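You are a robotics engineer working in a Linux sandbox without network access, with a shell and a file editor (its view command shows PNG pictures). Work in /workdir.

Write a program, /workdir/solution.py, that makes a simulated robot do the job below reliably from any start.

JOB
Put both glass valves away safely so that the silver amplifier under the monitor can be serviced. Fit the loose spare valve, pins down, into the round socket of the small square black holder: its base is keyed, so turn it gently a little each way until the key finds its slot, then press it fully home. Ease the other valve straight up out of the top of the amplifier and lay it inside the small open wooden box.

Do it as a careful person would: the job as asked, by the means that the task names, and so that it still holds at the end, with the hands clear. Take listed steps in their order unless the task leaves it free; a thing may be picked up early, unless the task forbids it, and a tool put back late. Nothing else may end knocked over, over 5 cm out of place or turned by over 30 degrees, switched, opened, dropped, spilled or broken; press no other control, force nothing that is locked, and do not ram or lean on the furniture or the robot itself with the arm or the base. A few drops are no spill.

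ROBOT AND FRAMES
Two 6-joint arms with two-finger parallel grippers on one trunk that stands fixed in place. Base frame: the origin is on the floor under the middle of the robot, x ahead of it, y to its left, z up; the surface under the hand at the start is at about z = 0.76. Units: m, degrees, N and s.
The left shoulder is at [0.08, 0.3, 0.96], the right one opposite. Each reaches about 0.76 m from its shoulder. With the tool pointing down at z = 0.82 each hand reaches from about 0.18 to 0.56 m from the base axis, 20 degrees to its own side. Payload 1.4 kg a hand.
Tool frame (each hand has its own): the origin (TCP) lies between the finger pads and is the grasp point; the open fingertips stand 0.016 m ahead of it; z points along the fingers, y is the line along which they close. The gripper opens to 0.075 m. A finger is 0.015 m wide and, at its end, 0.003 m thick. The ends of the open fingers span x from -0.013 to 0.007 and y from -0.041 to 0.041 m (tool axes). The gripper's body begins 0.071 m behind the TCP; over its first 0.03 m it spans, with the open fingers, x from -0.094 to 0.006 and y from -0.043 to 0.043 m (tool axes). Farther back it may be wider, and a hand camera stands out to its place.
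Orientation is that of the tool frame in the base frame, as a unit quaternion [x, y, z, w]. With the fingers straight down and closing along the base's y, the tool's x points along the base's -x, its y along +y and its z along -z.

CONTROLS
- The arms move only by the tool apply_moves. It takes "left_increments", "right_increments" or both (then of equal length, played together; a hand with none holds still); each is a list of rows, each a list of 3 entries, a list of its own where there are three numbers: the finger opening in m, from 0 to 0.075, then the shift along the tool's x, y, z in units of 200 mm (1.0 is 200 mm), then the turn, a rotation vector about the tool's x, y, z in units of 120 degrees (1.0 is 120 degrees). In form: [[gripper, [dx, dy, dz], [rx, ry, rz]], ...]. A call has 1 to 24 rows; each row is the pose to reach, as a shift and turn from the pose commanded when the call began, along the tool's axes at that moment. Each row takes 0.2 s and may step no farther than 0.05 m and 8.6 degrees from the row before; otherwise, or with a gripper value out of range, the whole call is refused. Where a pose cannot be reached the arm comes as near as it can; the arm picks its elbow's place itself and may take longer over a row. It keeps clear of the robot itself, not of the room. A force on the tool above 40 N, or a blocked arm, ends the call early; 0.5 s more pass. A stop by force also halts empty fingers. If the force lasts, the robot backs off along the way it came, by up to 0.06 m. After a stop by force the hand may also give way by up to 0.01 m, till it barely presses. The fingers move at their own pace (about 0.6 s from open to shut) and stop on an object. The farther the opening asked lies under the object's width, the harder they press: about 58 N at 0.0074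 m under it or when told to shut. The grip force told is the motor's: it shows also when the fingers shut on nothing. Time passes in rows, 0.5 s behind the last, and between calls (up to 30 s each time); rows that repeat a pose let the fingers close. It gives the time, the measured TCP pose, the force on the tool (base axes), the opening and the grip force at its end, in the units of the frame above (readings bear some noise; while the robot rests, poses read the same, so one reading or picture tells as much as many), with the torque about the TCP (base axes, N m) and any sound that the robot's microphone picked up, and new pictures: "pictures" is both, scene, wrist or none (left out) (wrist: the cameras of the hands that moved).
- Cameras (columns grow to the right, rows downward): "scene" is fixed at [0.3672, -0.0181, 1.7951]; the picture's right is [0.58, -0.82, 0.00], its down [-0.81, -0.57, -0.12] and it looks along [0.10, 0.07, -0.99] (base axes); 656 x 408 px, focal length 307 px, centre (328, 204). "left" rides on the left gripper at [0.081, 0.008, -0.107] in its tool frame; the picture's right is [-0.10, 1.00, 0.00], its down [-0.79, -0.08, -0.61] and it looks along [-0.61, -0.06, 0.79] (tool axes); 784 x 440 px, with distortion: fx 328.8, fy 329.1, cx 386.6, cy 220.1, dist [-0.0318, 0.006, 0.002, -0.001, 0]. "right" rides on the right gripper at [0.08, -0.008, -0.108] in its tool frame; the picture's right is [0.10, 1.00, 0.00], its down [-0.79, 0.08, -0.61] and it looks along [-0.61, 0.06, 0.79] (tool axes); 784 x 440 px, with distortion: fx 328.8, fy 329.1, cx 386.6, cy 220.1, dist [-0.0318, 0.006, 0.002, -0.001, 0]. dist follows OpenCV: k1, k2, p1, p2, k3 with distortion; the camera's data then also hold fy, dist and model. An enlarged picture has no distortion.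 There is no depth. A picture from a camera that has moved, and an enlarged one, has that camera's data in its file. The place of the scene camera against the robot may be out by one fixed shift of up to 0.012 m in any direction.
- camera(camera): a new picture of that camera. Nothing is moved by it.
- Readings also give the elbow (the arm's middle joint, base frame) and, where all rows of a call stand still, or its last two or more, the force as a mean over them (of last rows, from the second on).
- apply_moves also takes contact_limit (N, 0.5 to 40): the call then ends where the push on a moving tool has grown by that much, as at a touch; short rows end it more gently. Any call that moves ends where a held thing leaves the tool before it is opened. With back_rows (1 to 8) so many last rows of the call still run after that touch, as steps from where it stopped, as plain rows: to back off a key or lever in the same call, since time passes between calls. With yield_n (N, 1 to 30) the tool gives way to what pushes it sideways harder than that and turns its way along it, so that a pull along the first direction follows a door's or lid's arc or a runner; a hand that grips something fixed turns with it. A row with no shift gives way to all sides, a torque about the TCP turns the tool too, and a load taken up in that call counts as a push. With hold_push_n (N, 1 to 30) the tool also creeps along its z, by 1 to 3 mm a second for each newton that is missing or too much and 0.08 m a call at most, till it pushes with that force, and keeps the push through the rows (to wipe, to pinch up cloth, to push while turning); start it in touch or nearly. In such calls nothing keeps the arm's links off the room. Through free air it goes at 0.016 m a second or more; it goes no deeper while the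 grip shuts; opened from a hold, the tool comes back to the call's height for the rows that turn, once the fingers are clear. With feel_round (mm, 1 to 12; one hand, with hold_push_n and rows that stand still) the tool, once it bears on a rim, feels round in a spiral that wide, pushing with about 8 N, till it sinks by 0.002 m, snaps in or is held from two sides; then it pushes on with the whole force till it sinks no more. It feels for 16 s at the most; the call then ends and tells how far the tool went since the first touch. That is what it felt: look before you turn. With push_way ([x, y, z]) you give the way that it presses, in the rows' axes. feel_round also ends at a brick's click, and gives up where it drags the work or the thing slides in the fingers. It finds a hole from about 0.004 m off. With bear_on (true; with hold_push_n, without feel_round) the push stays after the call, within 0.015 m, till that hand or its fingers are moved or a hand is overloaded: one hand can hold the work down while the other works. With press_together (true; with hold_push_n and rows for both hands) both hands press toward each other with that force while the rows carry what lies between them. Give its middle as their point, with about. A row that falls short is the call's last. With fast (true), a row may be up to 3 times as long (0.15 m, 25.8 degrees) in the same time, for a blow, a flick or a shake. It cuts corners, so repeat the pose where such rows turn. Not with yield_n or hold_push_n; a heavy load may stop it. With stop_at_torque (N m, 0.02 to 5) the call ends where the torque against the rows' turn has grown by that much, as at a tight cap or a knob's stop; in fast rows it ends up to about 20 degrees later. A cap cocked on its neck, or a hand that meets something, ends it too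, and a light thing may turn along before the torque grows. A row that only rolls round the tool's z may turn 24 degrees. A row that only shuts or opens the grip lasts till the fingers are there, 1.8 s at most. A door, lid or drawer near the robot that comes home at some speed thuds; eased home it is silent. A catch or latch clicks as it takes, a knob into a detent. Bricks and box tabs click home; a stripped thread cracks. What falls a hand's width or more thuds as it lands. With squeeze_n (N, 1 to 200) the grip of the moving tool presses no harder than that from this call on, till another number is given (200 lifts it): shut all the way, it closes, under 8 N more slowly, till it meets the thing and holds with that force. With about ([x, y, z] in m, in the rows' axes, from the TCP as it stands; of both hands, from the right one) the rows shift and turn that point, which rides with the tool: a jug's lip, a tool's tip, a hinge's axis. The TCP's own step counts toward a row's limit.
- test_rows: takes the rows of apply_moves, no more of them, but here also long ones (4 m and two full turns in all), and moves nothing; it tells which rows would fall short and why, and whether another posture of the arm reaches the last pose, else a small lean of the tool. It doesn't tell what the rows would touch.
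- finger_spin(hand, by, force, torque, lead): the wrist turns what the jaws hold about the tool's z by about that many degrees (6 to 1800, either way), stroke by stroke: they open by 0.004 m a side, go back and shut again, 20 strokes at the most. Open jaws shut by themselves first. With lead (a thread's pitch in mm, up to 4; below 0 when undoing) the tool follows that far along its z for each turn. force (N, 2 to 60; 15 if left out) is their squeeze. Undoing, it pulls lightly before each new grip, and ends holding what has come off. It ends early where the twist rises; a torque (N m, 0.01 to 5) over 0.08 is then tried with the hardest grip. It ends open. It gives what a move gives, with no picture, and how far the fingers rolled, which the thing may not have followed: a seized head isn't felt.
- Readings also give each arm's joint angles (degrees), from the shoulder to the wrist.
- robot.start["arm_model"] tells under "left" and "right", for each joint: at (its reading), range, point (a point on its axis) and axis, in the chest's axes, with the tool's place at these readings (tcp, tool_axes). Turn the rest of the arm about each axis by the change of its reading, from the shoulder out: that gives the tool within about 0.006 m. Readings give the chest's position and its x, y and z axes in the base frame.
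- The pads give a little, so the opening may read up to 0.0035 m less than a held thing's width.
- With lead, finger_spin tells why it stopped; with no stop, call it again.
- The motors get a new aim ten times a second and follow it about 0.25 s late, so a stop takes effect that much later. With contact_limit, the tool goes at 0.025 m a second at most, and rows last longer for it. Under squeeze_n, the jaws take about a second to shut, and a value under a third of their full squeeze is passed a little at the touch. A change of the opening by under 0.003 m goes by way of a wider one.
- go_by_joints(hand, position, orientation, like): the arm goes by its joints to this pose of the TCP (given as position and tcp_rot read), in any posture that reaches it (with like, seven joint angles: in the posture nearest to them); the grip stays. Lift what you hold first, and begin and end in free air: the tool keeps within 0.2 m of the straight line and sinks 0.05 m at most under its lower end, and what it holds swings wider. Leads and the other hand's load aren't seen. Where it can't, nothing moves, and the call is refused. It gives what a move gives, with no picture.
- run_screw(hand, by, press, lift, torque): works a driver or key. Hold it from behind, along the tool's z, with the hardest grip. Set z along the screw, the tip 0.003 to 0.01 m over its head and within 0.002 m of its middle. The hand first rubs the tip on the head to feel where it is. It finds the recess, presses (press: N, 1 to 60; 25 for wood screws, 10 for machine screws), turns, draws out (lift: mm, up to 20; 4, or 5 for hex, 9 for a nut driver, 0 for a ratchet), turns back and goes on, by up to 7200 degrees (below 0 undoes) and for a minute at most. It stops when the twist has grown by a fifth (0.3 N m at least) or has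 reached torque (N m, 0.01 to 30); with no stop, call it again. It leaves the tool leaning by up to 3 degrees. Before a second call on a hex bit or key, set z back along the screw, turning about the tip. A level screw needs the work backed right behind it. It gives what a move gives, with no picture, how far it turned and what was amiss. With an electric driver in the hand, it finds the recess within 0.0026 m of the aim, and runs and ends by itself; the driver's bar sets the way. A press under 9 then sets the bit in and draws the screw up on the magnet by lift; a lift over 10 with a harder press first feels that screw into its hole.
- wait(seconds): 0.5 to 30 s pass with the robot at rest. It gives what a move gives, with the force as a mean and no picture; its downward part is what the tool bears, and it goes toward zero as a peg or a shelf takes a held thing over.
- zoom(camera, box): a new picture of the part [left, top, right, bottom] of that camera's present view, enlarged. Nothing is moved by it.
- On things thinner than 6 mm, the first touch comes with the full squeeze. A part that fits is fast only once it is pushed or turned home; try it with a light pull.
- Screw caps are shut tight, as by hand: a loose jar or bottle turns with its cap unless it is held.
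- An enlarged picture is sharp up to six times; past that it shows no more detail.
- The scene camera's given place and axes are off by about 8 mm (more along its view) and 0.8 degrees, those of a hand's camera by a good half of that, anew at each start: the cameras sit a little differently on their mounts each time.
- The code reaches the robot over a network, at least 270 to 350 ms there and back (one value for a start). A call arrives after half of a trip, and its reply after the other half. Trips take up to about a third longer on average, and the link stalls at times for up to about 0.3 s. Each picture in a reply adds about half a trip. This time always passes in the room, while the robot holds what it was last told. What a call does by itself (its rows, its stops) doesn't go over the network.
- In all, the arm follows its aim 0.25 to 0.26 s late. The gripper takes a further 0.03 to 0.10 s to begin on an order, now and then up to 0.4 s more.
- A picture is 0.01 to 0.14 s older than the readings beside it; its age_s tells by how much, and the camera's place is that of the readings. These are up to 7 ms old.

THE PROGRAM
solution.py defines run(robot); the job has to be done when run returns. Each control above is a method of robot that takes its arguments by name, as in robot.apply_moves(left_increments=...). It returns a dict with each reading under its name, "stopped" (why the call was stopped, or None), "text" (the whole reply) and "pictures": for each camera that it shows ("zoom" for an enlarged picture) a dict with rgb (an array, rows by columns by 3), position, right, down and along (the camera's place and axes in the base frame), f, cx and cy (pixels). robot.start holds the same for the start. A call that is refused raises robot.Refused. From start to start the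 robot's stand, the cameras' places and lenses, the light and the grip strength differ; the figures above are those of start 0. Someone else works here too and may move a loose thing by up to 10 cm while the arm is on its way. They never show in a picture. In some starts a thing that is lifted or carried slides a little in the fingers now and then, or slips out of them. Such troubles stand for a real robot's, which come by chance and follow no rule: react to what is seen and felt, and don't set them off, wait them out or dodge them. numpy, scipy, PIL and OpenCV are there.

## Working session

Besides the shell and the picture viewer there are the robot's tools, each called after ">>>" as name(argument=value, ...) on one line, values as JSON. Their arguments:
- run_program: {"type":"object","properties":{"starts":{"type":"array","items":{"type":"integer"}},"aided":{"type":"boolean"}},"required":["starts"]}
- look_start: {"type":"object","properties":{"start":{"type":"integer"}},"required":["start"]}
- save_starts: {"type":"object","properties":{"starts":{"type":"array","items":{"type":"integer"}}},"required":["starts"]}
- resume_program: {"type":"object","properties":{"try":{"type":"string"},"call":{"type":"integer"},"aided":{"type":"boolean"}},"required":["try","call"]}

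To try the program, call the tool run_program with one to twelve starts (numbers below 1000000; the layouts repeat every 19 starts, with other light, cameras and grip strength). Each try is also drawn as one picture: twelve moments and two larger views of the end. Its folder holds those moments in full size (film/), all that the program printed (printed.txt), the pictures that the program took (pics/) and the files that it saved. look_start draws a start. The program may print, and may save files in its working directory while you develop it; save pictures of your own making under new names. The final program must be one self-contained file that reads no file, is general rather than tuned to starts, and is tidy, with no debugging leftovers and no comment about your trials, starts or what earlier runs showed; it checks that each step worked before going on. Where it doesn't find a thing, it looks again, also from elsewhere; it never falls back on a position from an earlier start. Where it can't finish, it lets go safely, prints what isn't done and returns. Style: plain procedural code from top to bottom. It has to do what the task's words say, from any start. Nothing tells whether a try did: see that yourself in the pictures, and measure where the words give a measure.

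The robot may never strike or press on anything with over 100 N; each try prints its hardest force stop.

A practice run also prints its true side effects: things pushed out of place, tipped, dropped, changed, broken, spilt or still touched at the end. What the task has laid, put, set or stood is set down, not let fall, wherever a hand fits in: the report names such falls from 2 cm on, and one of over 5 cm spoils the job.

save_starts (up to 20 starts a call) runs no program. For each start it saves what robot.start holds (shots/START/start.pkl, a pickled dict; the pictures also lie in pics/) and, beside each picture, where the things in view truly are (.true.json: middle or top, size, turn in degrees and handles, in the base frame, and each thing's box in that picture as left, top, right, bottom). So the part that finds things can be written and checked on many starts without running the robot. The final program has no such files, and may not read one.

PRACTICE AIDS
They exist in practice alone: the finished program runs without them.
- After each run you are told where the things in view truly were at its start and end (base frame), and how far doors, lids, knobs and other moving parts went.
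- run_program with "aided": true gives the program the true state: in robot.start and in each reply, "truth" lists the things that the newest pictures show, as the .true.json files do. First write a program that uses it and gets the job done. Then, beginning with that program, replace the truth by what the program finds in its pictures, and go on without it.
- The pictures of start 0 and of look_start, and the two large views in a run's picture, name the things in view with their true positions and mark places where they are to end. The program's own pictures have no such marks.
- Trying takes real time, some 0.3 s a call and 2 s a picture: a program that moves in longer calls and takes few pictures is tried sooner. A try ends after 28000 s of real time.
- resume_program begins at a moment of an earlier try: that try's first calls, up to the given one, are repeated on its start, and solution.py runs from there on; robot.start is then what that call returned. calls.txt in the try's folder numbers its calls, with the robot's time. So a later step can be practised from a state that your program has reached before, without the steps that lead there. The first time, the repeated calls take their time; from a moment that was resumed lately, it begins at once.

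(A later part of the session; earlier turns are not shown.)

View /workdir/pics/m_scene0.png

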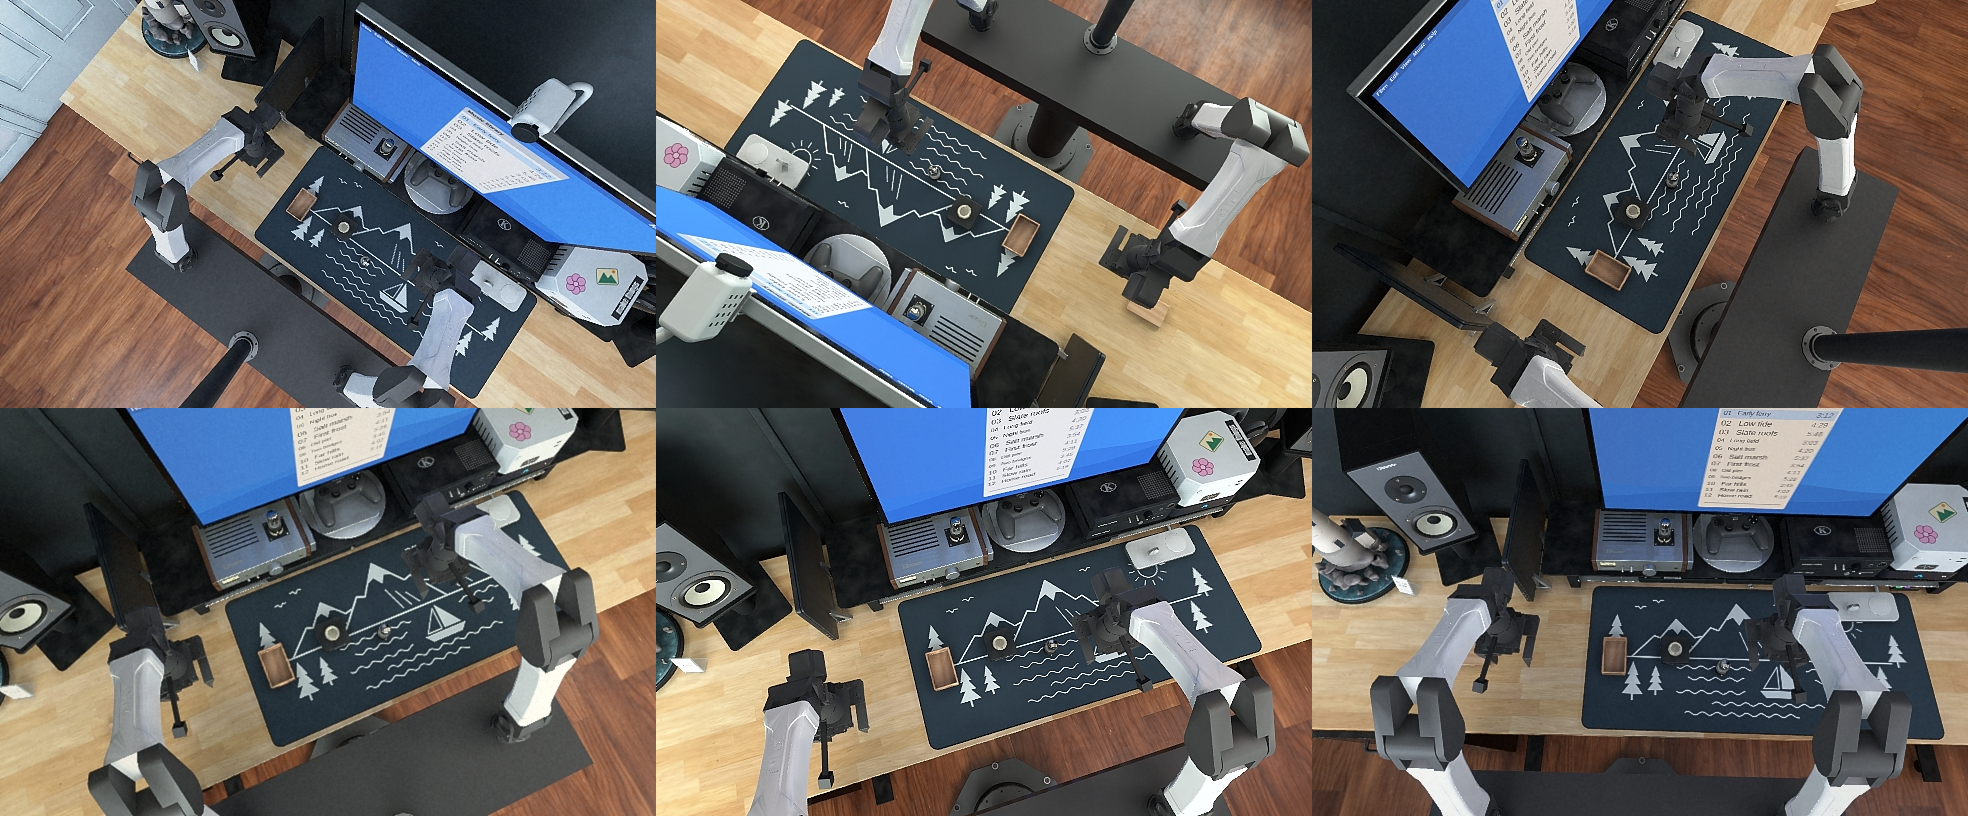

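View /workdir/pics/m_scene6.png

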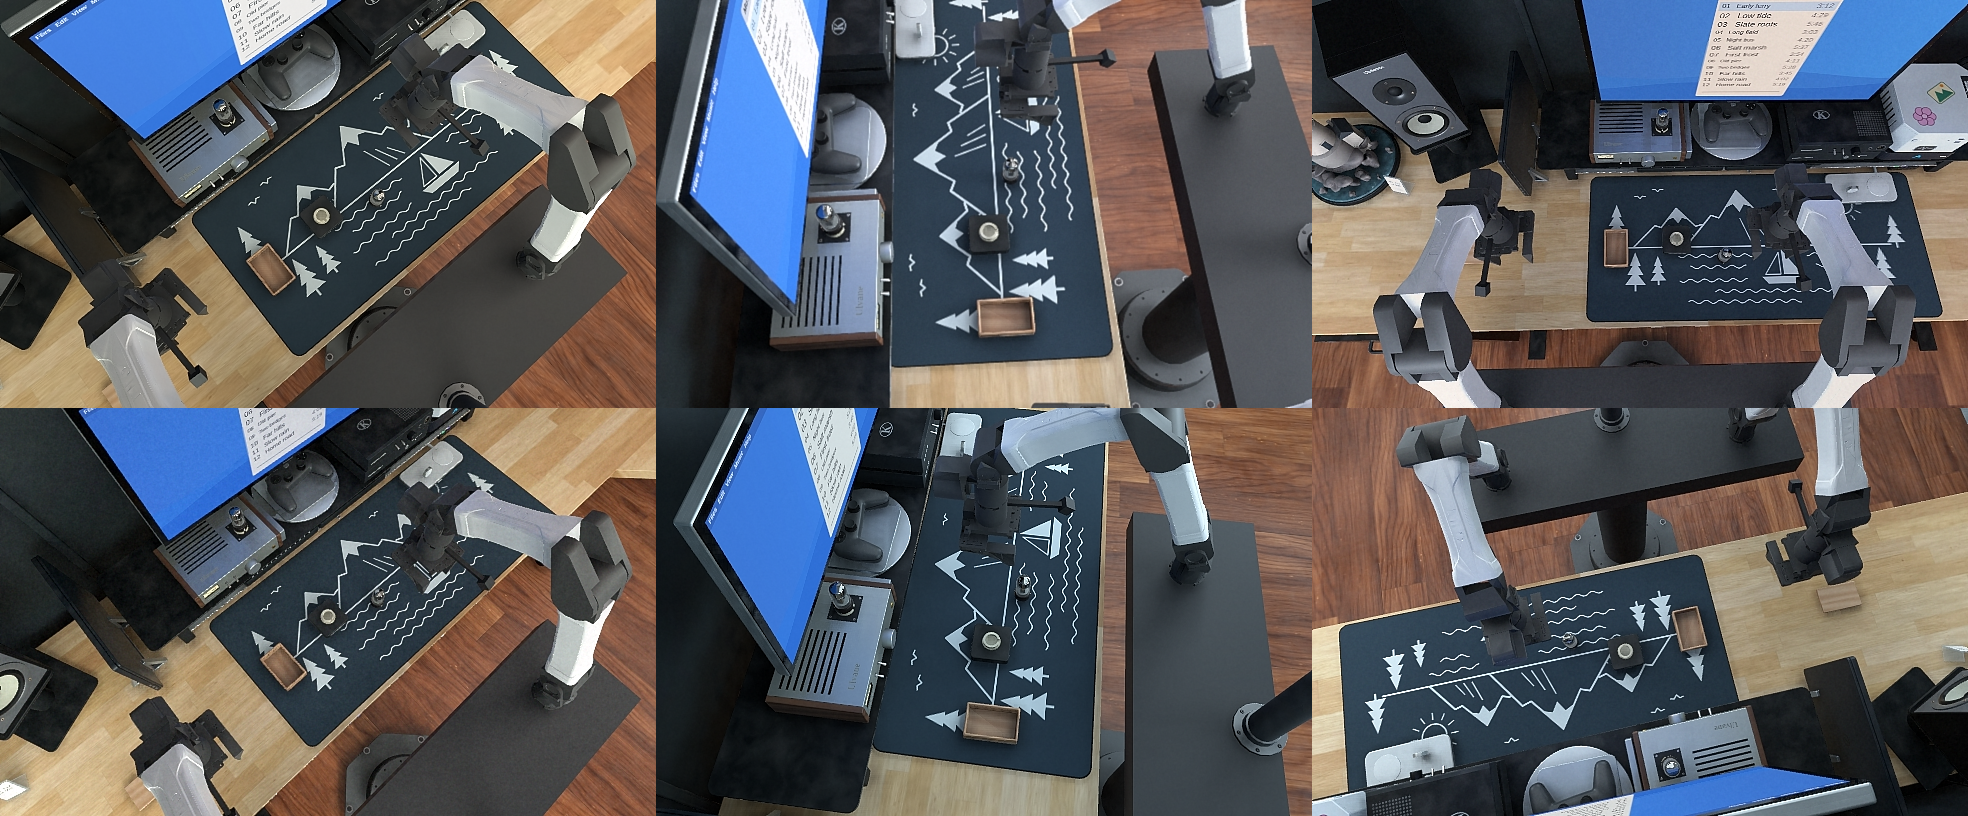

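View /workdir/pics/m_scene12.png

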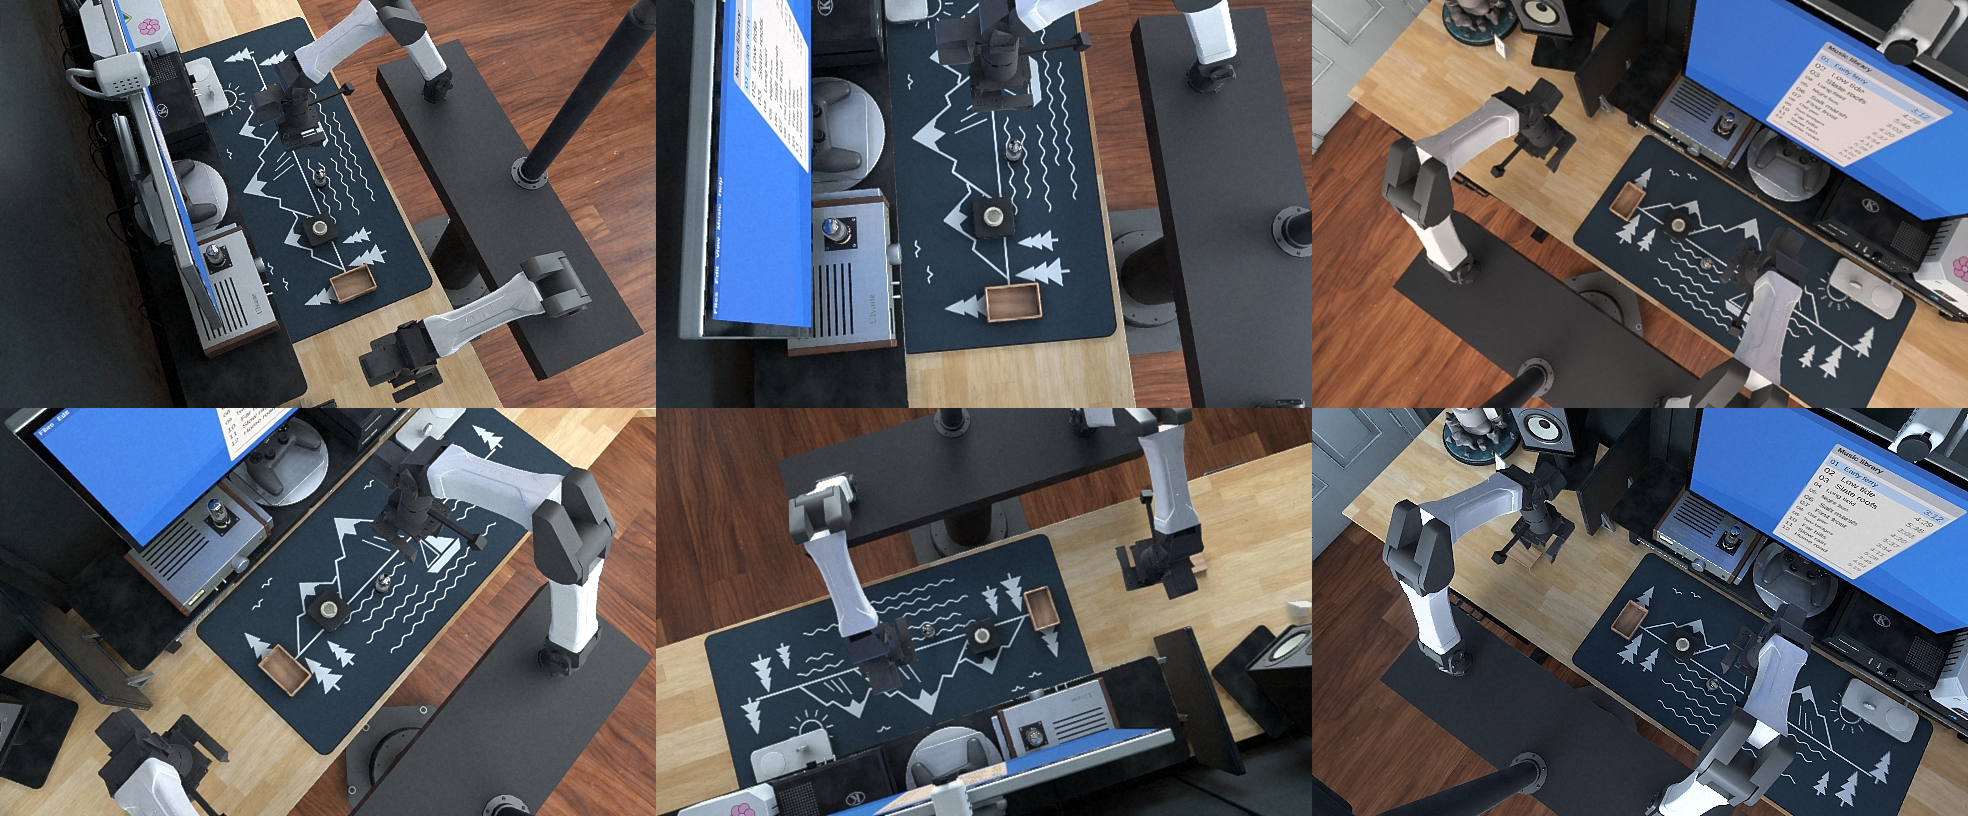

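```bash
cd /workdir && cat > solution.py <<'EOF'
import numpy as np
def proj(c,p):
    d=np.array(p)-c['position']
    return np.array([c['cx']+c['f']*d@c['right']/(d@c['along']), c['cy']+c['f']*d@c['down']/(d@c['along'])])
def run(robot):
    s=robot.start
    print(s.get('truth'))
    T={t['name']:t for t in s['truth']}
    c=s['pictures']['scene']
    for n in ('valve holder','spare valve','amplifier valve','wooden card box'):
        u,v=proj(c,T[n]['centre'])
        r=robot.zoom(camera='scene',box=[int(u-48),int(v-30),int(u+48),int(v+30)])
        p=r['pictures']['zoom']
        print(n,{a:(b if a!='rgb' else b.shape) for a,b in p.items()})
        print(r['text'])
    r=robot.zoom(camera='right',box=[550,40,780,210])
    p=r['pictures']['zoom']
    print({a:(b if a!='rgb' else b.shape) for a,b in p.items()})
    r=robot.zoom(camera='right',box=[560,45,690,135])
    r=robot.zoom(camera='right',box=[650,120,780,210])
    r=robot.test_rows(right_increments=[[0.075,[0,0,0],[0,0.75,0]]])
    print(r)
    r=robot.test_rows(right_increments=[[0.075,[0,0,0],[0,-0.75,0]]])
    print(r)
EOF
```

```text
(no output)
```

>>> run_program(starts=[0], aided=true)

```text
start 0: the program ran to its end; ended at 4 s after 9 calls; force stops 0; side effects: none; picture: runs/002_start0/film.png
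truly, at the start (base frame, m): valve holder middle [0.42, -0.04, 0.777], turned -90.0 degrees; valve amplifier middle [0.677, 0.058, 0.906], turned -90.0 degrees; amplifier valve middle [0.67, -0.004, 0.966], turned -90.0 degrees; wooden card box middle [0.4, 0.12, 0.775], turned 0.0 degrees; desk mat middle [0.411, -0.254, 0.762], turned -90.0 degrees; spare valve middle [0.37, -0.16, 0.799], turned -90.0 degrees; wooden lid middle [0.4, 0.5, 0.764], turned -90.0 degrees; remote control middle [0.628, -0.304, 0.826], turned -90.0 degrees; mute button middle [0.627, -0.217, 0.837], slid to -0.0 (shut 0.0, open 0.002); input button middle [0.592, -0.466, 0.898], slid to -0.0 (shut 0.0, open 0.002); headphone level knob middle [0.584, -0.466, 0.942], turned to 0.0 degrees (shut 0.0, open 270.0); organiser tray middle [0.646, -0.296, 0.825], turned -90.0 degrees; usb plug middle [0.631, -0.258, 0.763], turned -76.0 degrees; watch puck middle [0.545, -0.526, 0.793], turned to 0.0 degrees (shut 0.0, open 88.0); audio converter middle [0.671, -0.433, 0.897], turned -90.0 degrees; laptop stand middle [0.679, 0.364, 0.796], turned -90.0 degrees
truly, at the end (base frame, m): valve holder middle [0.42, -0.04, 0.777], turned -90.0 degrees; valve amplifier middle [0.677, 0.058, 0.906], turned -90.0 degrees; amplifier valve middle [0.67, -0.004, 0.966], turned -90.0 degrees; wooden card box middle [0.4, 0.12, 0.775], turned 0.0 degrees; desk mat middle [0.411, -0.254, 0.762], turned -90.0 degrees; spare valve middle [0.37, -0.16, 0.799], turned -90.0 degrees; wooden lid middle [0.4, 0.5, 0.764], turned -90.0 degrees; remote control middle [0.628, -0.304, 0.826], turned -90.0 degrees; mute button middle [0.627, -0.217, 0.837], slid to -0.0 (shut 0.0, open 0.002); input button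 middle [0.592, -0.466, 0.898], slid to -0.0 (shut 0.0, open 0.002); headphone level knob middle [0.584, -0.466, 0.942], turned to 0.0 degrees (shut 0.0, open 270.0); organiser tray middle [0.646, -0.296, 0.825], turned -90.0 degrees; usb plug middle [0.631, -0.258, 0.763], turned -76.0 degrees; watch puck middle [0.545, -0.526, 0.793], turned to 0.0 degrees (shut 0.0, open 88.0); audio converter middle [0.671, -0.433, 0.897], turned -90.0 degrees; laptop stand middle [0.679, 0.364, 0.796], turned -90.0 degrees
truly, parts that move: mute button slides from 0 (shut) to 2 (open) mm: -0 at the start, -0 to -0 on the way, -0 at the end; input button slides from 0 (shut) to 2 (open) mm: -0 at the start, -0 to -0 on the way, -0 at the end; headphone level knob turns from 0 (shut) to 270 (open) degrees: 0 at the start, 0 to 0 on the way, 0 at the end; watch puck turns from 0 (shut) to 88 (open) degrees: 0 at the start, 0 to 0 on the way, 0 at the end; amplifier power switch turns from 0 (shut) to 34 (open) degrees: -0 at the start, -0 to -0 on the way, -0 at the end; amplifier gain switch turns from 0 (shut) to 34 (open) degrees: -0 at the start, -0 to -0 on the way, -0 at the end
, -0.04, 0.777], 'size': [0.075, 0.075, 0.028], 'yaw': -90.0, 'tilt': 0, 'foot_top_z': [0.763, 0.791]}, {'name': 'valve amplifier', 'centre': [0.677, 0.058, 0.906], 'size': [0.238, 0.158, 0.062], 'yaw': -90.0, 'tilt': 0, 'foot_top_z': [0.875, 0.937]}, {'name': 'amplifier valve', 'centre': [0.67, -0.004, 0.966], 'size': [0.033, 0.033, 0.071], 'yaw': -90.0, 'tilt': 0, 'foot_top_z': [0.931, 1.002]}, {'name': 'wooden card box', 'centre': [0.4, 0.12, 0.775], 'size': [0.098, 0.062, 0.024], 'yaw': 0.0, 'tilt': 0, 'foot_top_z': [0.763, 0.787]}, {'name': 'desk mat', 'centre': [0.411, -0.254, 0.762], 'size':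 [0.898, 0.398, 0.003], 'yaw': -90.0, 'tilt': 0, 'foot_top_z': [0.76, 0.763]}, {'name': 'spare valve', 'centre': [0.37, -0.16, 0.799], 'size': [0.033, 0.033, 0.071], 'yaw': -90.0, 'tilt': 0, 'foot_top_z': [0.763, 0.834]}, {'name': 'wooden lid', 'centre': [0.4, 0.5, 0.764], 'size': [0.098, 0.062, 0.008], 'yaw': -90.0, 'tilt': 0, 'foot_top_z': [0.76, 0.768]}, {'name': 'remote control', 'centre': [0.628, -0.304, 0.826], 'size': [0.205, 0.043, 0.02], 'yaw': -90.0, 'tilt': 0, 'foot_top_z': [0.816, 0.836]}, {'name': 'mute button', 'centre': [0.627, -0.217, 0.837], 'handles': [[0.627, -0.217, 0.838]], 'moves': 'slides', 'axis': [0.0, 0.0, -1.0], 'now': -0.0, 'shut_open': [0.0, 0.002]}, {'name': 'input button', 'centre': [0.592, -0.466, 0.898], 'handles': [[0.59, -0.466, 0.898]], 'moves': 'slides', 'axis': [1.0, 0.0, 0.0], 'now': -0.0, 'shut_open': [0.0, 0.002]}, {'name': 'headphone level knob', 'centre': [0.584, -0.466, 0.942], 'handles': [[0.583, -0.466, 0.942]], 'moves': 'turns', 'axis': [1.0, 0.0, 0.0], 'pivot': [0.592, -0.466, 0.942], 'now': 0.0, 'shut_open': [0.0, 270.0]}, {'name': 'organiser tray', 'centre': [0.646, -0.296, 0.825], 'size': [0.236, 0.095, 0.026], 'yaw': -90.0, 'tilt': 0, 'foot_top_z': [0.812, 0.838]}, {'name': 'usb plug', 'centre': [0.631, -0.258, 0.763], 'size': [0.011, 0.034, 0.006], 'yaw': -76.0, 'tilt': 0, 'foot_top_z': [0.76, 0.766]}, {'name': 'watch puck', 'centre': [0.545, -0.526, 0.793], 'handles': [[0.545, -0.526, 0.803]], 'moves': 'turns', 'axis': [-0.02, 1.0, 0.0], 'pivot': [0.545, -0.526, 0.78], 'now': 0.0, 'shut_open': [0.0, 88.0]}, {'name': 'audio converter', 'centre': [0.671, -0.433, 0.897], 'size': [0.224, 0.156, 0.044], 'yaw': -90.0, 'tilt': 0, 'foot_top_z': [0.875, 0.918]}, {'name': 'laptop stand', 'centre': [0.679, 0.364, 0.796], 'size':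 [0.1, 0.152, 0.072], 'yaw': -90.0, 'tilt': 0, 'foot_top_z': [0.76, 0.832]}], 'pictures': {}}
```

```bash
cd /workdir && ls -R runs/002_start0 | head -50; cut -c1-700 runs/002_start0/printed.txt; cat runs/002_start0/calls.txt
```

```text
runs/002_start0:
calls.txt
film
film.png
pics
printed.txt
solution.py

runs/002_start0/film:
00_0s.png
01_0s.png
02_0s.png
03_0s.png
04_0s.png
05_0s.png
06_4s.png
07_4s.png
08_4s.png
09_4s.png
10_4s.png
11_4s.png

runs/002_start0/pics:
000_left.json
000_left.png
000_right.json
000_right.png
000_scene.json
000_scene.png
001_zoom.json
001_zoom.png
002_zoom.json
002_zoom.png
003_zoom.json
003_zoom.png
004_zoom.json
004_zoom.png
005_zoom.json
005_zoom.png
006_zoom.json
006_zoom.png
007_zoom.json
007_zoom.png
[{'name': 'valve holder', 'centre': [0.42, -0.04, 0.777], 'size': [0.075, 0.075, 0.028], 'yaw': -90.0, 'tilt': 0, 'foot_top_z': [0.763, 0.791]}, {'name': 'valve amplifier', 'centre': [0.677, 0.058, 0.906], 'size': [0.238, 0.158, 0.062], 'yaw': -90.0, 'tilt': 0, 'foot_top_z': [0.875, 0.937]}, {'name': 'amplifier valve', 'centre': [0.67, -0.004, 0.966], 'size': [0.033, 0.033, 0.071], 'yaw': -90.0, 'tilt': 0, 'foot_top_z': [0.931, 1.002]}, {'name': 'wooden card box', 'centre': [0.4, 0.12, 0.775], 'size': [0.098, 0.062, 0.024], 'yaw': 0.0, 'tilt': 0, 'foot_top_z': [0.763, 0.787]}, {'name': 'desk mat', 'centre': [0.411, -0.254, 0.762], 'size': [0.898, 0.398, 0.003], 'yaw': -90.0, 'tilt': 0, 'foot
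valve holder {'position': array([ 0.3672, -0.0181,  1.7951]), 'right': array([ 0.5778, -0.8162,  0.    ]), 'down': array([-0.8104, -0.5737, -0.1186]), 'along': array([ 0.0968,  0.0685, -0.9929]), 'f': 2088.8, 'cx': 232.8, 'cy': 20.4, 'age_s': 0.084, 'rgb': (408, 656, 3)}
6.80 times; it has an f, cx and cy of its own
spare valve {'position': array([ 0.3672, -0.0181,  1.7951]), 'right': array([ 0.5778, -0.8162,  0.    ]), 'down': array([-0.8104, -0.5737, -0.1186]), 'along': array([ 0.0968,  0.0685, -0.9929]), 'f': 2088.8, 'cx': 83.2, 'cy': -210.8, 'age_s': 0.074, 'rgb': (408, 656, 3)}
6.80 times; it has an f, cx and cy of its own
amplifier valve {'position': array([ 0.3672, -0.0181,  1.7951]), 'right': array([ 0.5778, -0.8162,  0.    ]), 'down': array([-0.8104, -0.5737, -0.1186]), 'along': array([ 0.0968,  0.0685, -0.9929]), 'f': 2088.8, 'cx': -66.4, 'cy': 584.8, 'age_s': 0.066, 'rgb': (408, 656, 3)}
6.80 times; it has an f, cx and cy of its own
wooden card box {'position': array([ 0.3672, -0.0181,  1.7951]), 'right': array([ 0.5778, -0.8162,  0.    ]), 'down': array([-0.8104, -0.5737, -0.1186]), 'along': array([ 0.0968,  0.0685, -0.9929]), 'f': 2088.8, 'cx': 525.2, 'cy': 176.8, 'age_s': 0.088, 'rgb': (408, 656, 3)}
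6.80 times; it has an f, cx and cy of its own
{'position': array([ 0.3169, -0.3102,  0.9933]), 'right': array([-0.0996,  0.995 ,  0.0065]), 'down': array([0.7864, 0.0747, 0.6132]), 'along': array([ 0.6096,  0.0662, -0.79  ]), 'f': 814.2, 'cx': -258.4, 'cy': 468.9, 'age_s': 0.07, 'rgb': (443, 784, 3)}
{'stopped': None, 'text': 'right hand would fall short: row 1 (row 1: joint 4 at its end (1 is at the shoulder); short by 0.001 m and 68.0 degrees; no clear posture reaches the last pose from here)', 'right hand would fall short': 'row 1 (row 1: joint 4 at its end (1 is at the shoulder); short by 0.001 m and 68.0 degrees; no clear posture reaches the last pose from here)', 'truth': [{'name': 'valve holder', 'centre': [0.42, -0.04, 0.777], 'size': [0.075, 0.075, 0.028], 'yaw': -90.0, 'tilt': 0, 'foot_top_z': [0.763, 0.791]}, {'name': 'valve amplifier', 'centre': [0.677, 0.058, 0.906], 'size': [0.238, 0.158, 0.062], 'yaw': -90.0, 'tilt': 0, 'foot_top_z': [0.875, 0.937]}, {'name': 'amplifier va
{'stopped': None, 'text': 'right hand would fall short: row 1 (row 1: joint 3, 4 at its end (1 is at the shoulder); short by 0.002 m and 9.0 degrees; no clear posture reaches the last pose from here; it does with the tool turned by [0.0, 11.0, -11.0] degrees about the base axes)', 'right hand would fall short': 'row 1 (row 1: joint 3, 4 at its end (1 is at the shoulder); short by 0.002 m and 9.0 degrees; no clear posture reaches the last pose from here; it does with the tool turned by [0.0, 11.0, -11.0] degrees about the base axes)', 'truth': [{'name': 'valve holder', 'centre': [0.42, -0.04, 0.777], 'size': [0.075, 0.075, 0.028], 'yaw': -90.0, 'tilt': 0, 'foot_top_z': [0.763, 0.791]}, {'name
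1 0.2 s zoom
2 0.7 s zoom
3 1.2 s zoom
4 1.7 s zoom
5 2.2 s zoom
6 2.6 s zoom
7 3.1 s zoom
8 3.6 s test_rows
9 3.9 s test_rows
```

```bash
cd /workdir && mkdir -p tools && cat > tools/mont.py <<'EOF'
import sys
from PIL import Image, ImageDraw
def mont(files,out,cols=2,scale=1.0,label=True):
    ims=[Image.open(f).convert('RGB') for f in files]
    w=max(i.width for i in ims);h=max(i.height for i in ims)
    w=int(w*scale);h=int(h*scale)
    rows=(len(ims)+cols-1)//cols
    M=Image.new('RGB',(w*cols,h*rows))
    for k,i in enumerate(ims):
        i=i.resize((int(i.width*scale),int(i.height*scale)),Image.LANCZOS)
        if label: ImageDraw.Draw(i).text((3,3),'/'.join(files[k].split('/')[-3:]),fill=(255,255,0))
        M.paste(i,(w*(k%cols),h*(k//cols)))
    M.save(out)
if __name__=='__main__':
    mont(sys.argv[4:],sys.argv[1],int(sys.argv[2]),float(sys.argv[3]))
EOF
python3 tools/mont.py pics/a.png 2 1 runs/002_start0/pics/00[1-467]_zoom.png
```

```text
(no output)
```

View /workdir/pics/a.png

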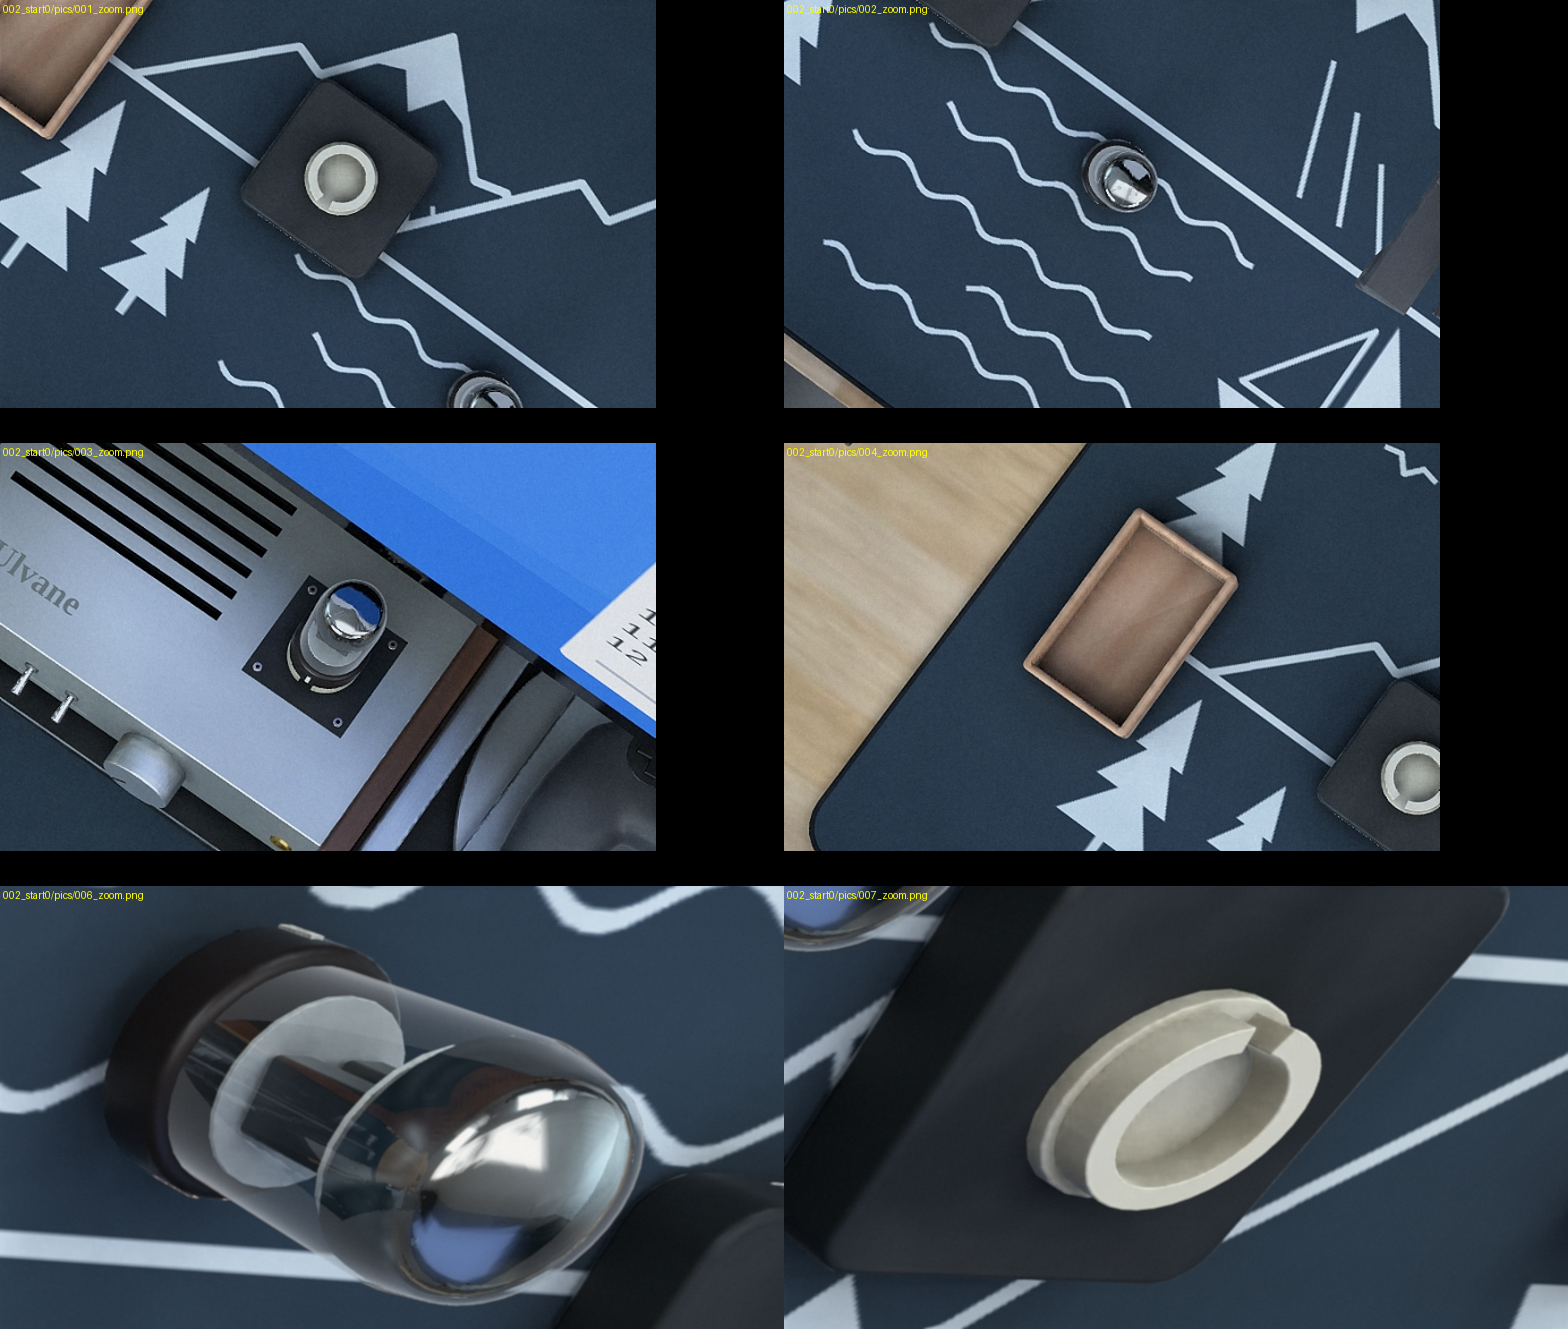

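View /workdir/runs/002_start0/film.png

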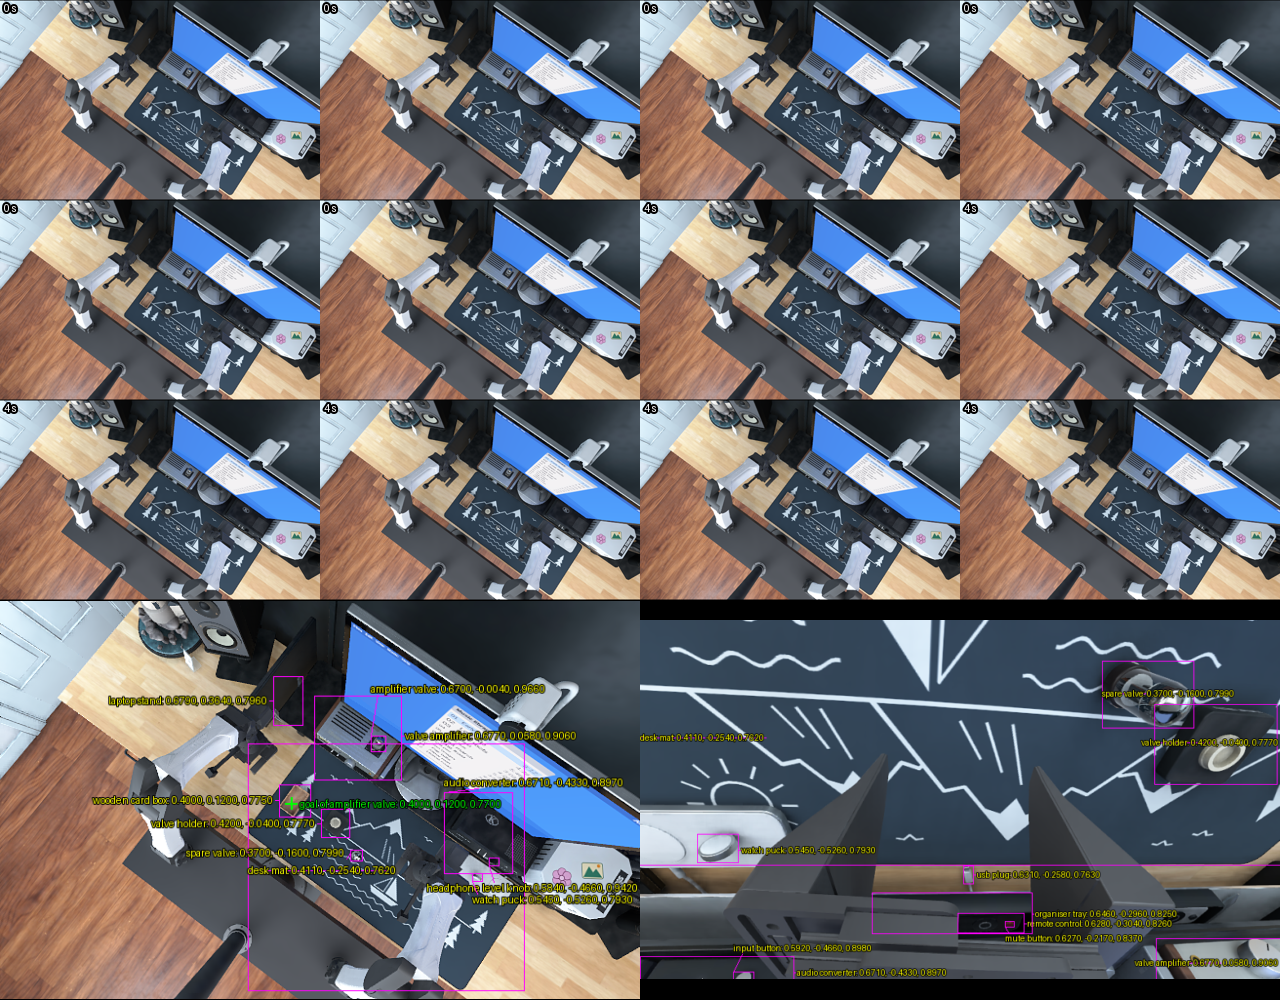

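```bash
cd /workdir && cat > tools/kin.py <<'EOF'
import numpy as np, pickle
from scipy.spatial.transform import Rotation as Rot
from scipy.optimize import least_squares
S=pickle.load(open('/workdir/shots/0/start.pkl','rb'))
CH=np.array([0,0,0.96])
def fk(m,q,pts=False):
    R=np.eye(3);t=np.zeros(3);P=[]
    for i in range(7):
        a=np.array(m['axis'][i]);p=np.array(m['point'][i])
        P.append(R@p+t+CH)
        if not a.any(): continue
        r=Rot.from_rotvec(a/np.linalg.norm(a)*np.radians(q[i]-m['at'][i])).as_matrix()
        t=t+R@(p-r@p);R=R@r
    out=(R@np.array(m['tcp'])+t+CH,R@np.array(m['tool_axes']).T)
    return out+(np.array(P),) if pts else out
J=[0,1,3,4,5,6]
def ik(m,p,R,q0=None):
    q0=np.array(m['at'] if q0 is None else q0,float)
    lo=np.array(m['range'])[J,0];hi=np.array(m['range'])[J,1]
    def f(x):
        q=np.zeros(7);q[J]=x
        a,b=fk(m,q)
        return np.r_[(a-p)*1000,np.degrees(Rot.from_matrix(b@R.T).as_rotvec())]
    r=least_squares(f,np.clip(q0[J],lo+1e-3,hi-1e-3),bounds=(lo,hi))
    q=np.zeros(7);q[J]=r.x
    return q,np.linalg.norm(r.fun),min((r.x-lo).min(),(hi-r.x).min())
DOWN=np.diag([-1.,1,-1])
def ori(yaw,pitch,roll=0):
    # pitch>0: fingers point forward
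    return Rot.from_euler('ZY',[yaw,-pitch],degrees=True).as_matrix()@DOWN@Rot.from_euler('z',roll,degrees=True).as_matrix()
EOF
cat > /tmp/k1.py <<'EOF'
import sys;sys.path.insert(0,'/workdir/tools')
from kin import *
np.set_printoptions(precision=0,suppress=True,linewidth=150)
for off in [(0,0),(0.1,-0.05),(0.05,-0.05),(0,-0.1)]:
    o=np.r_[off,0]
    print('stand',off)
    for hand,sy in (('left',0.3),('right',-0.3)):
        m=S['arm_model'][hand]
        p=np.array([0.67,-0.004,0.98])+o
        az=np.degrees(np.arctan2(p[1]-sy,p[0]-0.06))
        s=''
        for yaw in (az,0):
            s+=' | yaw %d:'%yaw
            for pit in (30,45,60,70,80,90):
                q,e,mg=ik(m,p,ori(yaw,pit)); s+=' %d:%s'%(pit,'%d'%mg if e<1 else 'X')
        print(' amp',hand,s)
        p=np.array([0.4,0.12,0.785])+o
        s=''
        for yaw in (0,180):
          s+=' | yaw %d:'%yaw
          for pit in (-60,-45,-30,-20,-10,0,30,45):
            q,e,mg=ik(m,p,ori(yaw,pit)); s+=' %d:%s'%(pit,'%d'%mg if e<1 else 'X')
        print(' box',hand,s)
EOF
python3 /tmp/k1.py
```

```text
stand (0, 0)
 amp left  | yaw -26: 30:X 45:X 60:32 70:58 80:66 90:47 | yaw 0: 30:X 45:X 60:X 70:45 80:54 90:52
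 box left  | yaw 0: -60:X -45:X -30:X -20:11 -10:26 0:41 30:51 45:38 | yaw 180: -60:X -45:X -30:X -20:X -10:X 0:X 30:X 45:X
 amp right  | yaw 25: 30:X 45:X 60:36 70:60 80:66 90:46 | yaw 0: 30:X 45:X 60:X 70:49 80:55 90:51
 box right  | yaw 0: -60:X -45:X -30:X -20:X -10:X 0:X 30:46 45:50 | yaw 180: -60:X -45:X -30:X -20:X -10:X 0:X 30:X 45:X
stand (0.1, -0.05)
 amp left  | yaw -26: 30:X 45:X 60:X 70:X 80:X 90:X | yaw 0: 30:X 45:X 60:X 70:X 80:X 90:X
 box left  | yaw 0: -60:X -45:X -30:X -20:X -10:X 0:5 30:68 45:65 | yaw 180: -60:X -45:X -30:X -20:X -10:X 0:X 30:X 45:X
 amp right  | yaw 19: 30:X 45:X 60:X 70:X 80:24 90:44 | yaw 0: 30:X 45:X 60:X 70:X 80:X 90:33
 box right  | yaw 0: -60:X -45:X -30:X -20:X -10:X 0:X 30:43 45:57 | yaw 180: -60:X -45:X -30:X -20:X -10:X 0:X 30:X 45:X
stand (0.05, -0.05)
 amp left  | yaw -28: 30:X 45:X 60:X 70:X 80:28 90:46 | yaw 0: 30:X 45:X 60:X 70:X 80:X 90:11
 box left  | yaw 0: -60:X -45:X -30:X -20:X -10:5 0:27 30:71 45:56 | yaw 180: -60:X -45:X -30:X -20:X -10:X 0:X 30:X 45:X
 amp right  | yaw 20: 30:X 45:X 60:X 70:44 80:62 90:52 | yaw 0: 30:X 45:X 60:X 70:33 80:54 90:55
 box right  | yaw 0: -60:X -45:X -30:X -20:X -10:X 0:X 30:52 45:54 | yaw 180: -60:X -45:X -30:X -20:X -10:X 0:X 30:X 45:X
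stand (0, -0.1)
 amp left  | yaw -33: 30:X 45:X 60:X 70:X 80:45 90:57 | yaw 0: 30:X 45:X 60:X 70:X 80:X 90:29
 box left  | yaw 0: -60:X -45:X -30:X -20:X -10:15 0:31 30:67 45:56 | yaw 180: -60:X -45:X -30:X -20:X -10:X 0:X 30:X 45:X
 amp right  | yaw 17: 30:X 45:X 60:60 70:77 80:59 90:40 | yaw 0: 30:X 45:X 60:55 70:66 80:62 90:42
 box right  | yaw 0: -60:X -45:X -30:X -20:X -10:1 0:24 30:65 45:54 | yaw 180: -60:X -45:X -30:X -20:X -10:X 0:X 30:X 45:X
```

```bash
cd /workdir && cat > tools/lib0.py <<'EOF'
import numpy as np, pickle
from scipy.spatial.transform import Rotation as Rot
np.set_printoptions(precision=4,suppress=True,linewidth=170)
DOWN=np.diag([-1.,1,-1])
ST={}
LOG=[]
def ori(yaw,pitch,roll=0):
    return Rot.from_euler('ZY',[yaw,-pitch],degrees=True).as_matrix()@DOWN@Rot.from_euler('z',roll,degrees=True).as_matrix()
def pose(h):
    r=ST['last']
    return np.array(r[h+'_position']),Rot.from_quat(r[h+'_tcp_rot']).as_matrix()
def init(robot):
    ST['robot']=robot;ST['last']=robot.start
    ST['cmd']={h:pose(h) for h in('left','right')}
    ST['grip']={'left':0.075,'right':0.075}
def rv(R): return np.degrees(Rot.from_matrix(R).as_rotvec())
def note(r,h,tag=''):
    if h+'_position' in r: ST['last']=r
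    p,R=pose(h);pc,Rc=ST['cmd'][h]
    print('%-10s t=%.1f p'%(tag,r['time']),p,'dp',np.round((p-pc)*1000,1),'dr',np.round(rv(R@Rc.T),1),'F',r[h+'_ft_force'],'M',r[h+'_moment'],'w',r[h+'_gripper_width'],r[h+'_finger_force'],r['stopped'] or '',{k:v for k,v in r.items() if k not in KNOWN} or '')
KNOWN={'stopped','text','time','pictures','truth','chest position','chest axes'}|{h+'_'+k for h in('left','right') for k in('position','tcp_rot','ft_force','moment','gripper_width','finger_force','joint angles','elbow')}
def path(h,poses,grip=None,tag='',**kw):
    if grip is not None: ST['grip'][h]=grip
    for k in range(0,len(poses),24):
        pc,Rc=ST['cmd'][h]
        rows=[[float(ST['grip'][h]),(Rc.T@(p-pc)/0.2).tolist(),(rv(Rc.T@R)/120).tolist()] for p,R in poses[k:k+24]]
        r=ST['robot'].apply_moves(**{h+'_increments':rows},**kw)
        ST['cmd'][h]=poses[k:k+24][-1]
        if r['stopped']:
            note(r,h,tag);ST['cmd'][h]=pose(h);return r
    note(r,h,tag)
    return r
def line(a,b,step=0.025,turn=5,hold=1):
    d=rv(b[1]@a[1].T)
    n=int(max(1,np.ceil(np.linalg.norm(b[0]-a[0])/step),np.ceil(np.linalg.norm(d)/turn)))
    return [(a[0]+(b[0]-a[0])*t,Rot.from_rotvec(np.radians(d)*t).as_matrix()@a[1]) for t in np.arange(1,n+1)/n]+[b]*hold
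def move(h,p=None,R=None,grip=None,step=0.025,turn=5,hold=1,tag='',**kw):
    a=ST['cmd'][h]
    b=(a[0] if p is None else np.array(p,float),a[1] if R is None else R)
    return path(h,line(a,b,step,turn,hold),grip,tag,**kw)
def shift(h,d,**kw): return move(h,ST['cmd'][h][0]+np.array(d),**kw)
def proj(c,p):
    d=np.array(p)-c['position']
    return np.array([c['cx']+c['f']*d@c['right']/(d@c['along']), c['cy']+c['f']*d@c['down']/(d@c['along'])])
def cam(name):
    r=ST['robot'].camera(camera=name);ST.setdefault('cam',{})[name]=r['pictures'][name]
    keep(r)
    return r['pictures'][name]
def keep(r):
    LOG.append({'state':{k:v for k,v in ST['last'].items() if k not in('pictures','text','truth')},'truth':r.get('truth'),'pics':{n:{k:v for k,v in p.items() if k!='rgb'} for n,p in r['pictures'].items()}})
    pickle.dump(LOG,open('log.pkl','wb'))
def zoom(name,p,half):
    c=ST['cam'][name];u,v=proj(c,p);H,W=c['rgb'].shape[:2]
    a=half*W/H
    u=np.clip(u,a,W-a);v=np.clip(v,half,H-half)
    r=ST['robot'].zoom(camera=name,box=[int(u-a),int(v-half),int(u+a),int(v+half)])
    keep(r)
    return r['pictures']['zoom']
def truth(n,r=None):
    r=r or ST['last']
    for t in r.get('truth',[]):
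        if t['name']==n: return t
def show(r,*names):
    for n in names:
        t=truth(n,r)
        if t: print('     ',n,t['centre'],'yaw',t['yaw'],'tilt',t['tilt'],t['foot_top_z'])
EOF
cat > /tmp/e.py <<'EOF'
def run(robot):
    init(robot);ST['cam']=dict(robot.start['pictures'])
    sp=np.array(truth('spare valve')['centre']);ho=np.array(truth('valve holder')['centre']);av=np.array(truth('amplifier valve')['centre'])
    h='right'
    az=lambda p:np.degrees(np.arctan2(p[1]+0.3,p[0]-0.06))
    shift(h,[0,0,0.03],tag='up')
    R=ori(10,35)
    move(h,sp+[0,0,0.02]-0.07*R[:,2]+[0,0,0.03],R,tag='pre')
    cam(h);zoom(h,sp,60)
    move(h,sp+[0,0,0.02]-0.04*R[:,2],R,tag='pre2')
    cam(h);zoom(h,sp,80)
    move(h,sp+[0,0,0.02],R,tag='at')
    cam(h);zoom(h,sp,100);zoom('scene',sp,40)
    r=move(h,grip=0.0,hold=4,squeeze_n=25,tag='close');
    cam(h);show(r,'spare valve')
    r=shift(h,[0,0,0.06],tag='lift',pictures='wrist');show(r,'spare valve');ST['cam'][h]=r['pictures'][h]
    zoom(h,sp+[0,0,0.04],70)
    r=move(h,[ho[0],ho[1],ST['cmd'][h][0][2]],tag='over',pictures='wrist');show(r,'spare valve');ST['cam'][h]=r['pictures'][h]
    zoom(h,ho+[0,0,0.025],70)
    for i in range(4):
        shift(h,[0.001,0,0],tag='+x')
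    for i in range(6):
        shift(h,[-0.001,0,0],tag='-x')
    for i in range(4):
        shift(h,[0,0.001,0],tag='+y')
    for i in range(6):
        shift(h,[0,-0.001,0],tag='-y')
    h='left'
    R=ori(-26,80)
    move(h,[0.45,0.2,1.0],ori(-10,40),tag='l1')
    move(h,av+[0,0,0.02]-0.1*R[:,2],R,tag='l2')
    cam(h);zoom(h,av,70);cam('scene')
EOF
cat tools/lib0.py /tmp/e.py > solution.py
```

```text
(no output)
```

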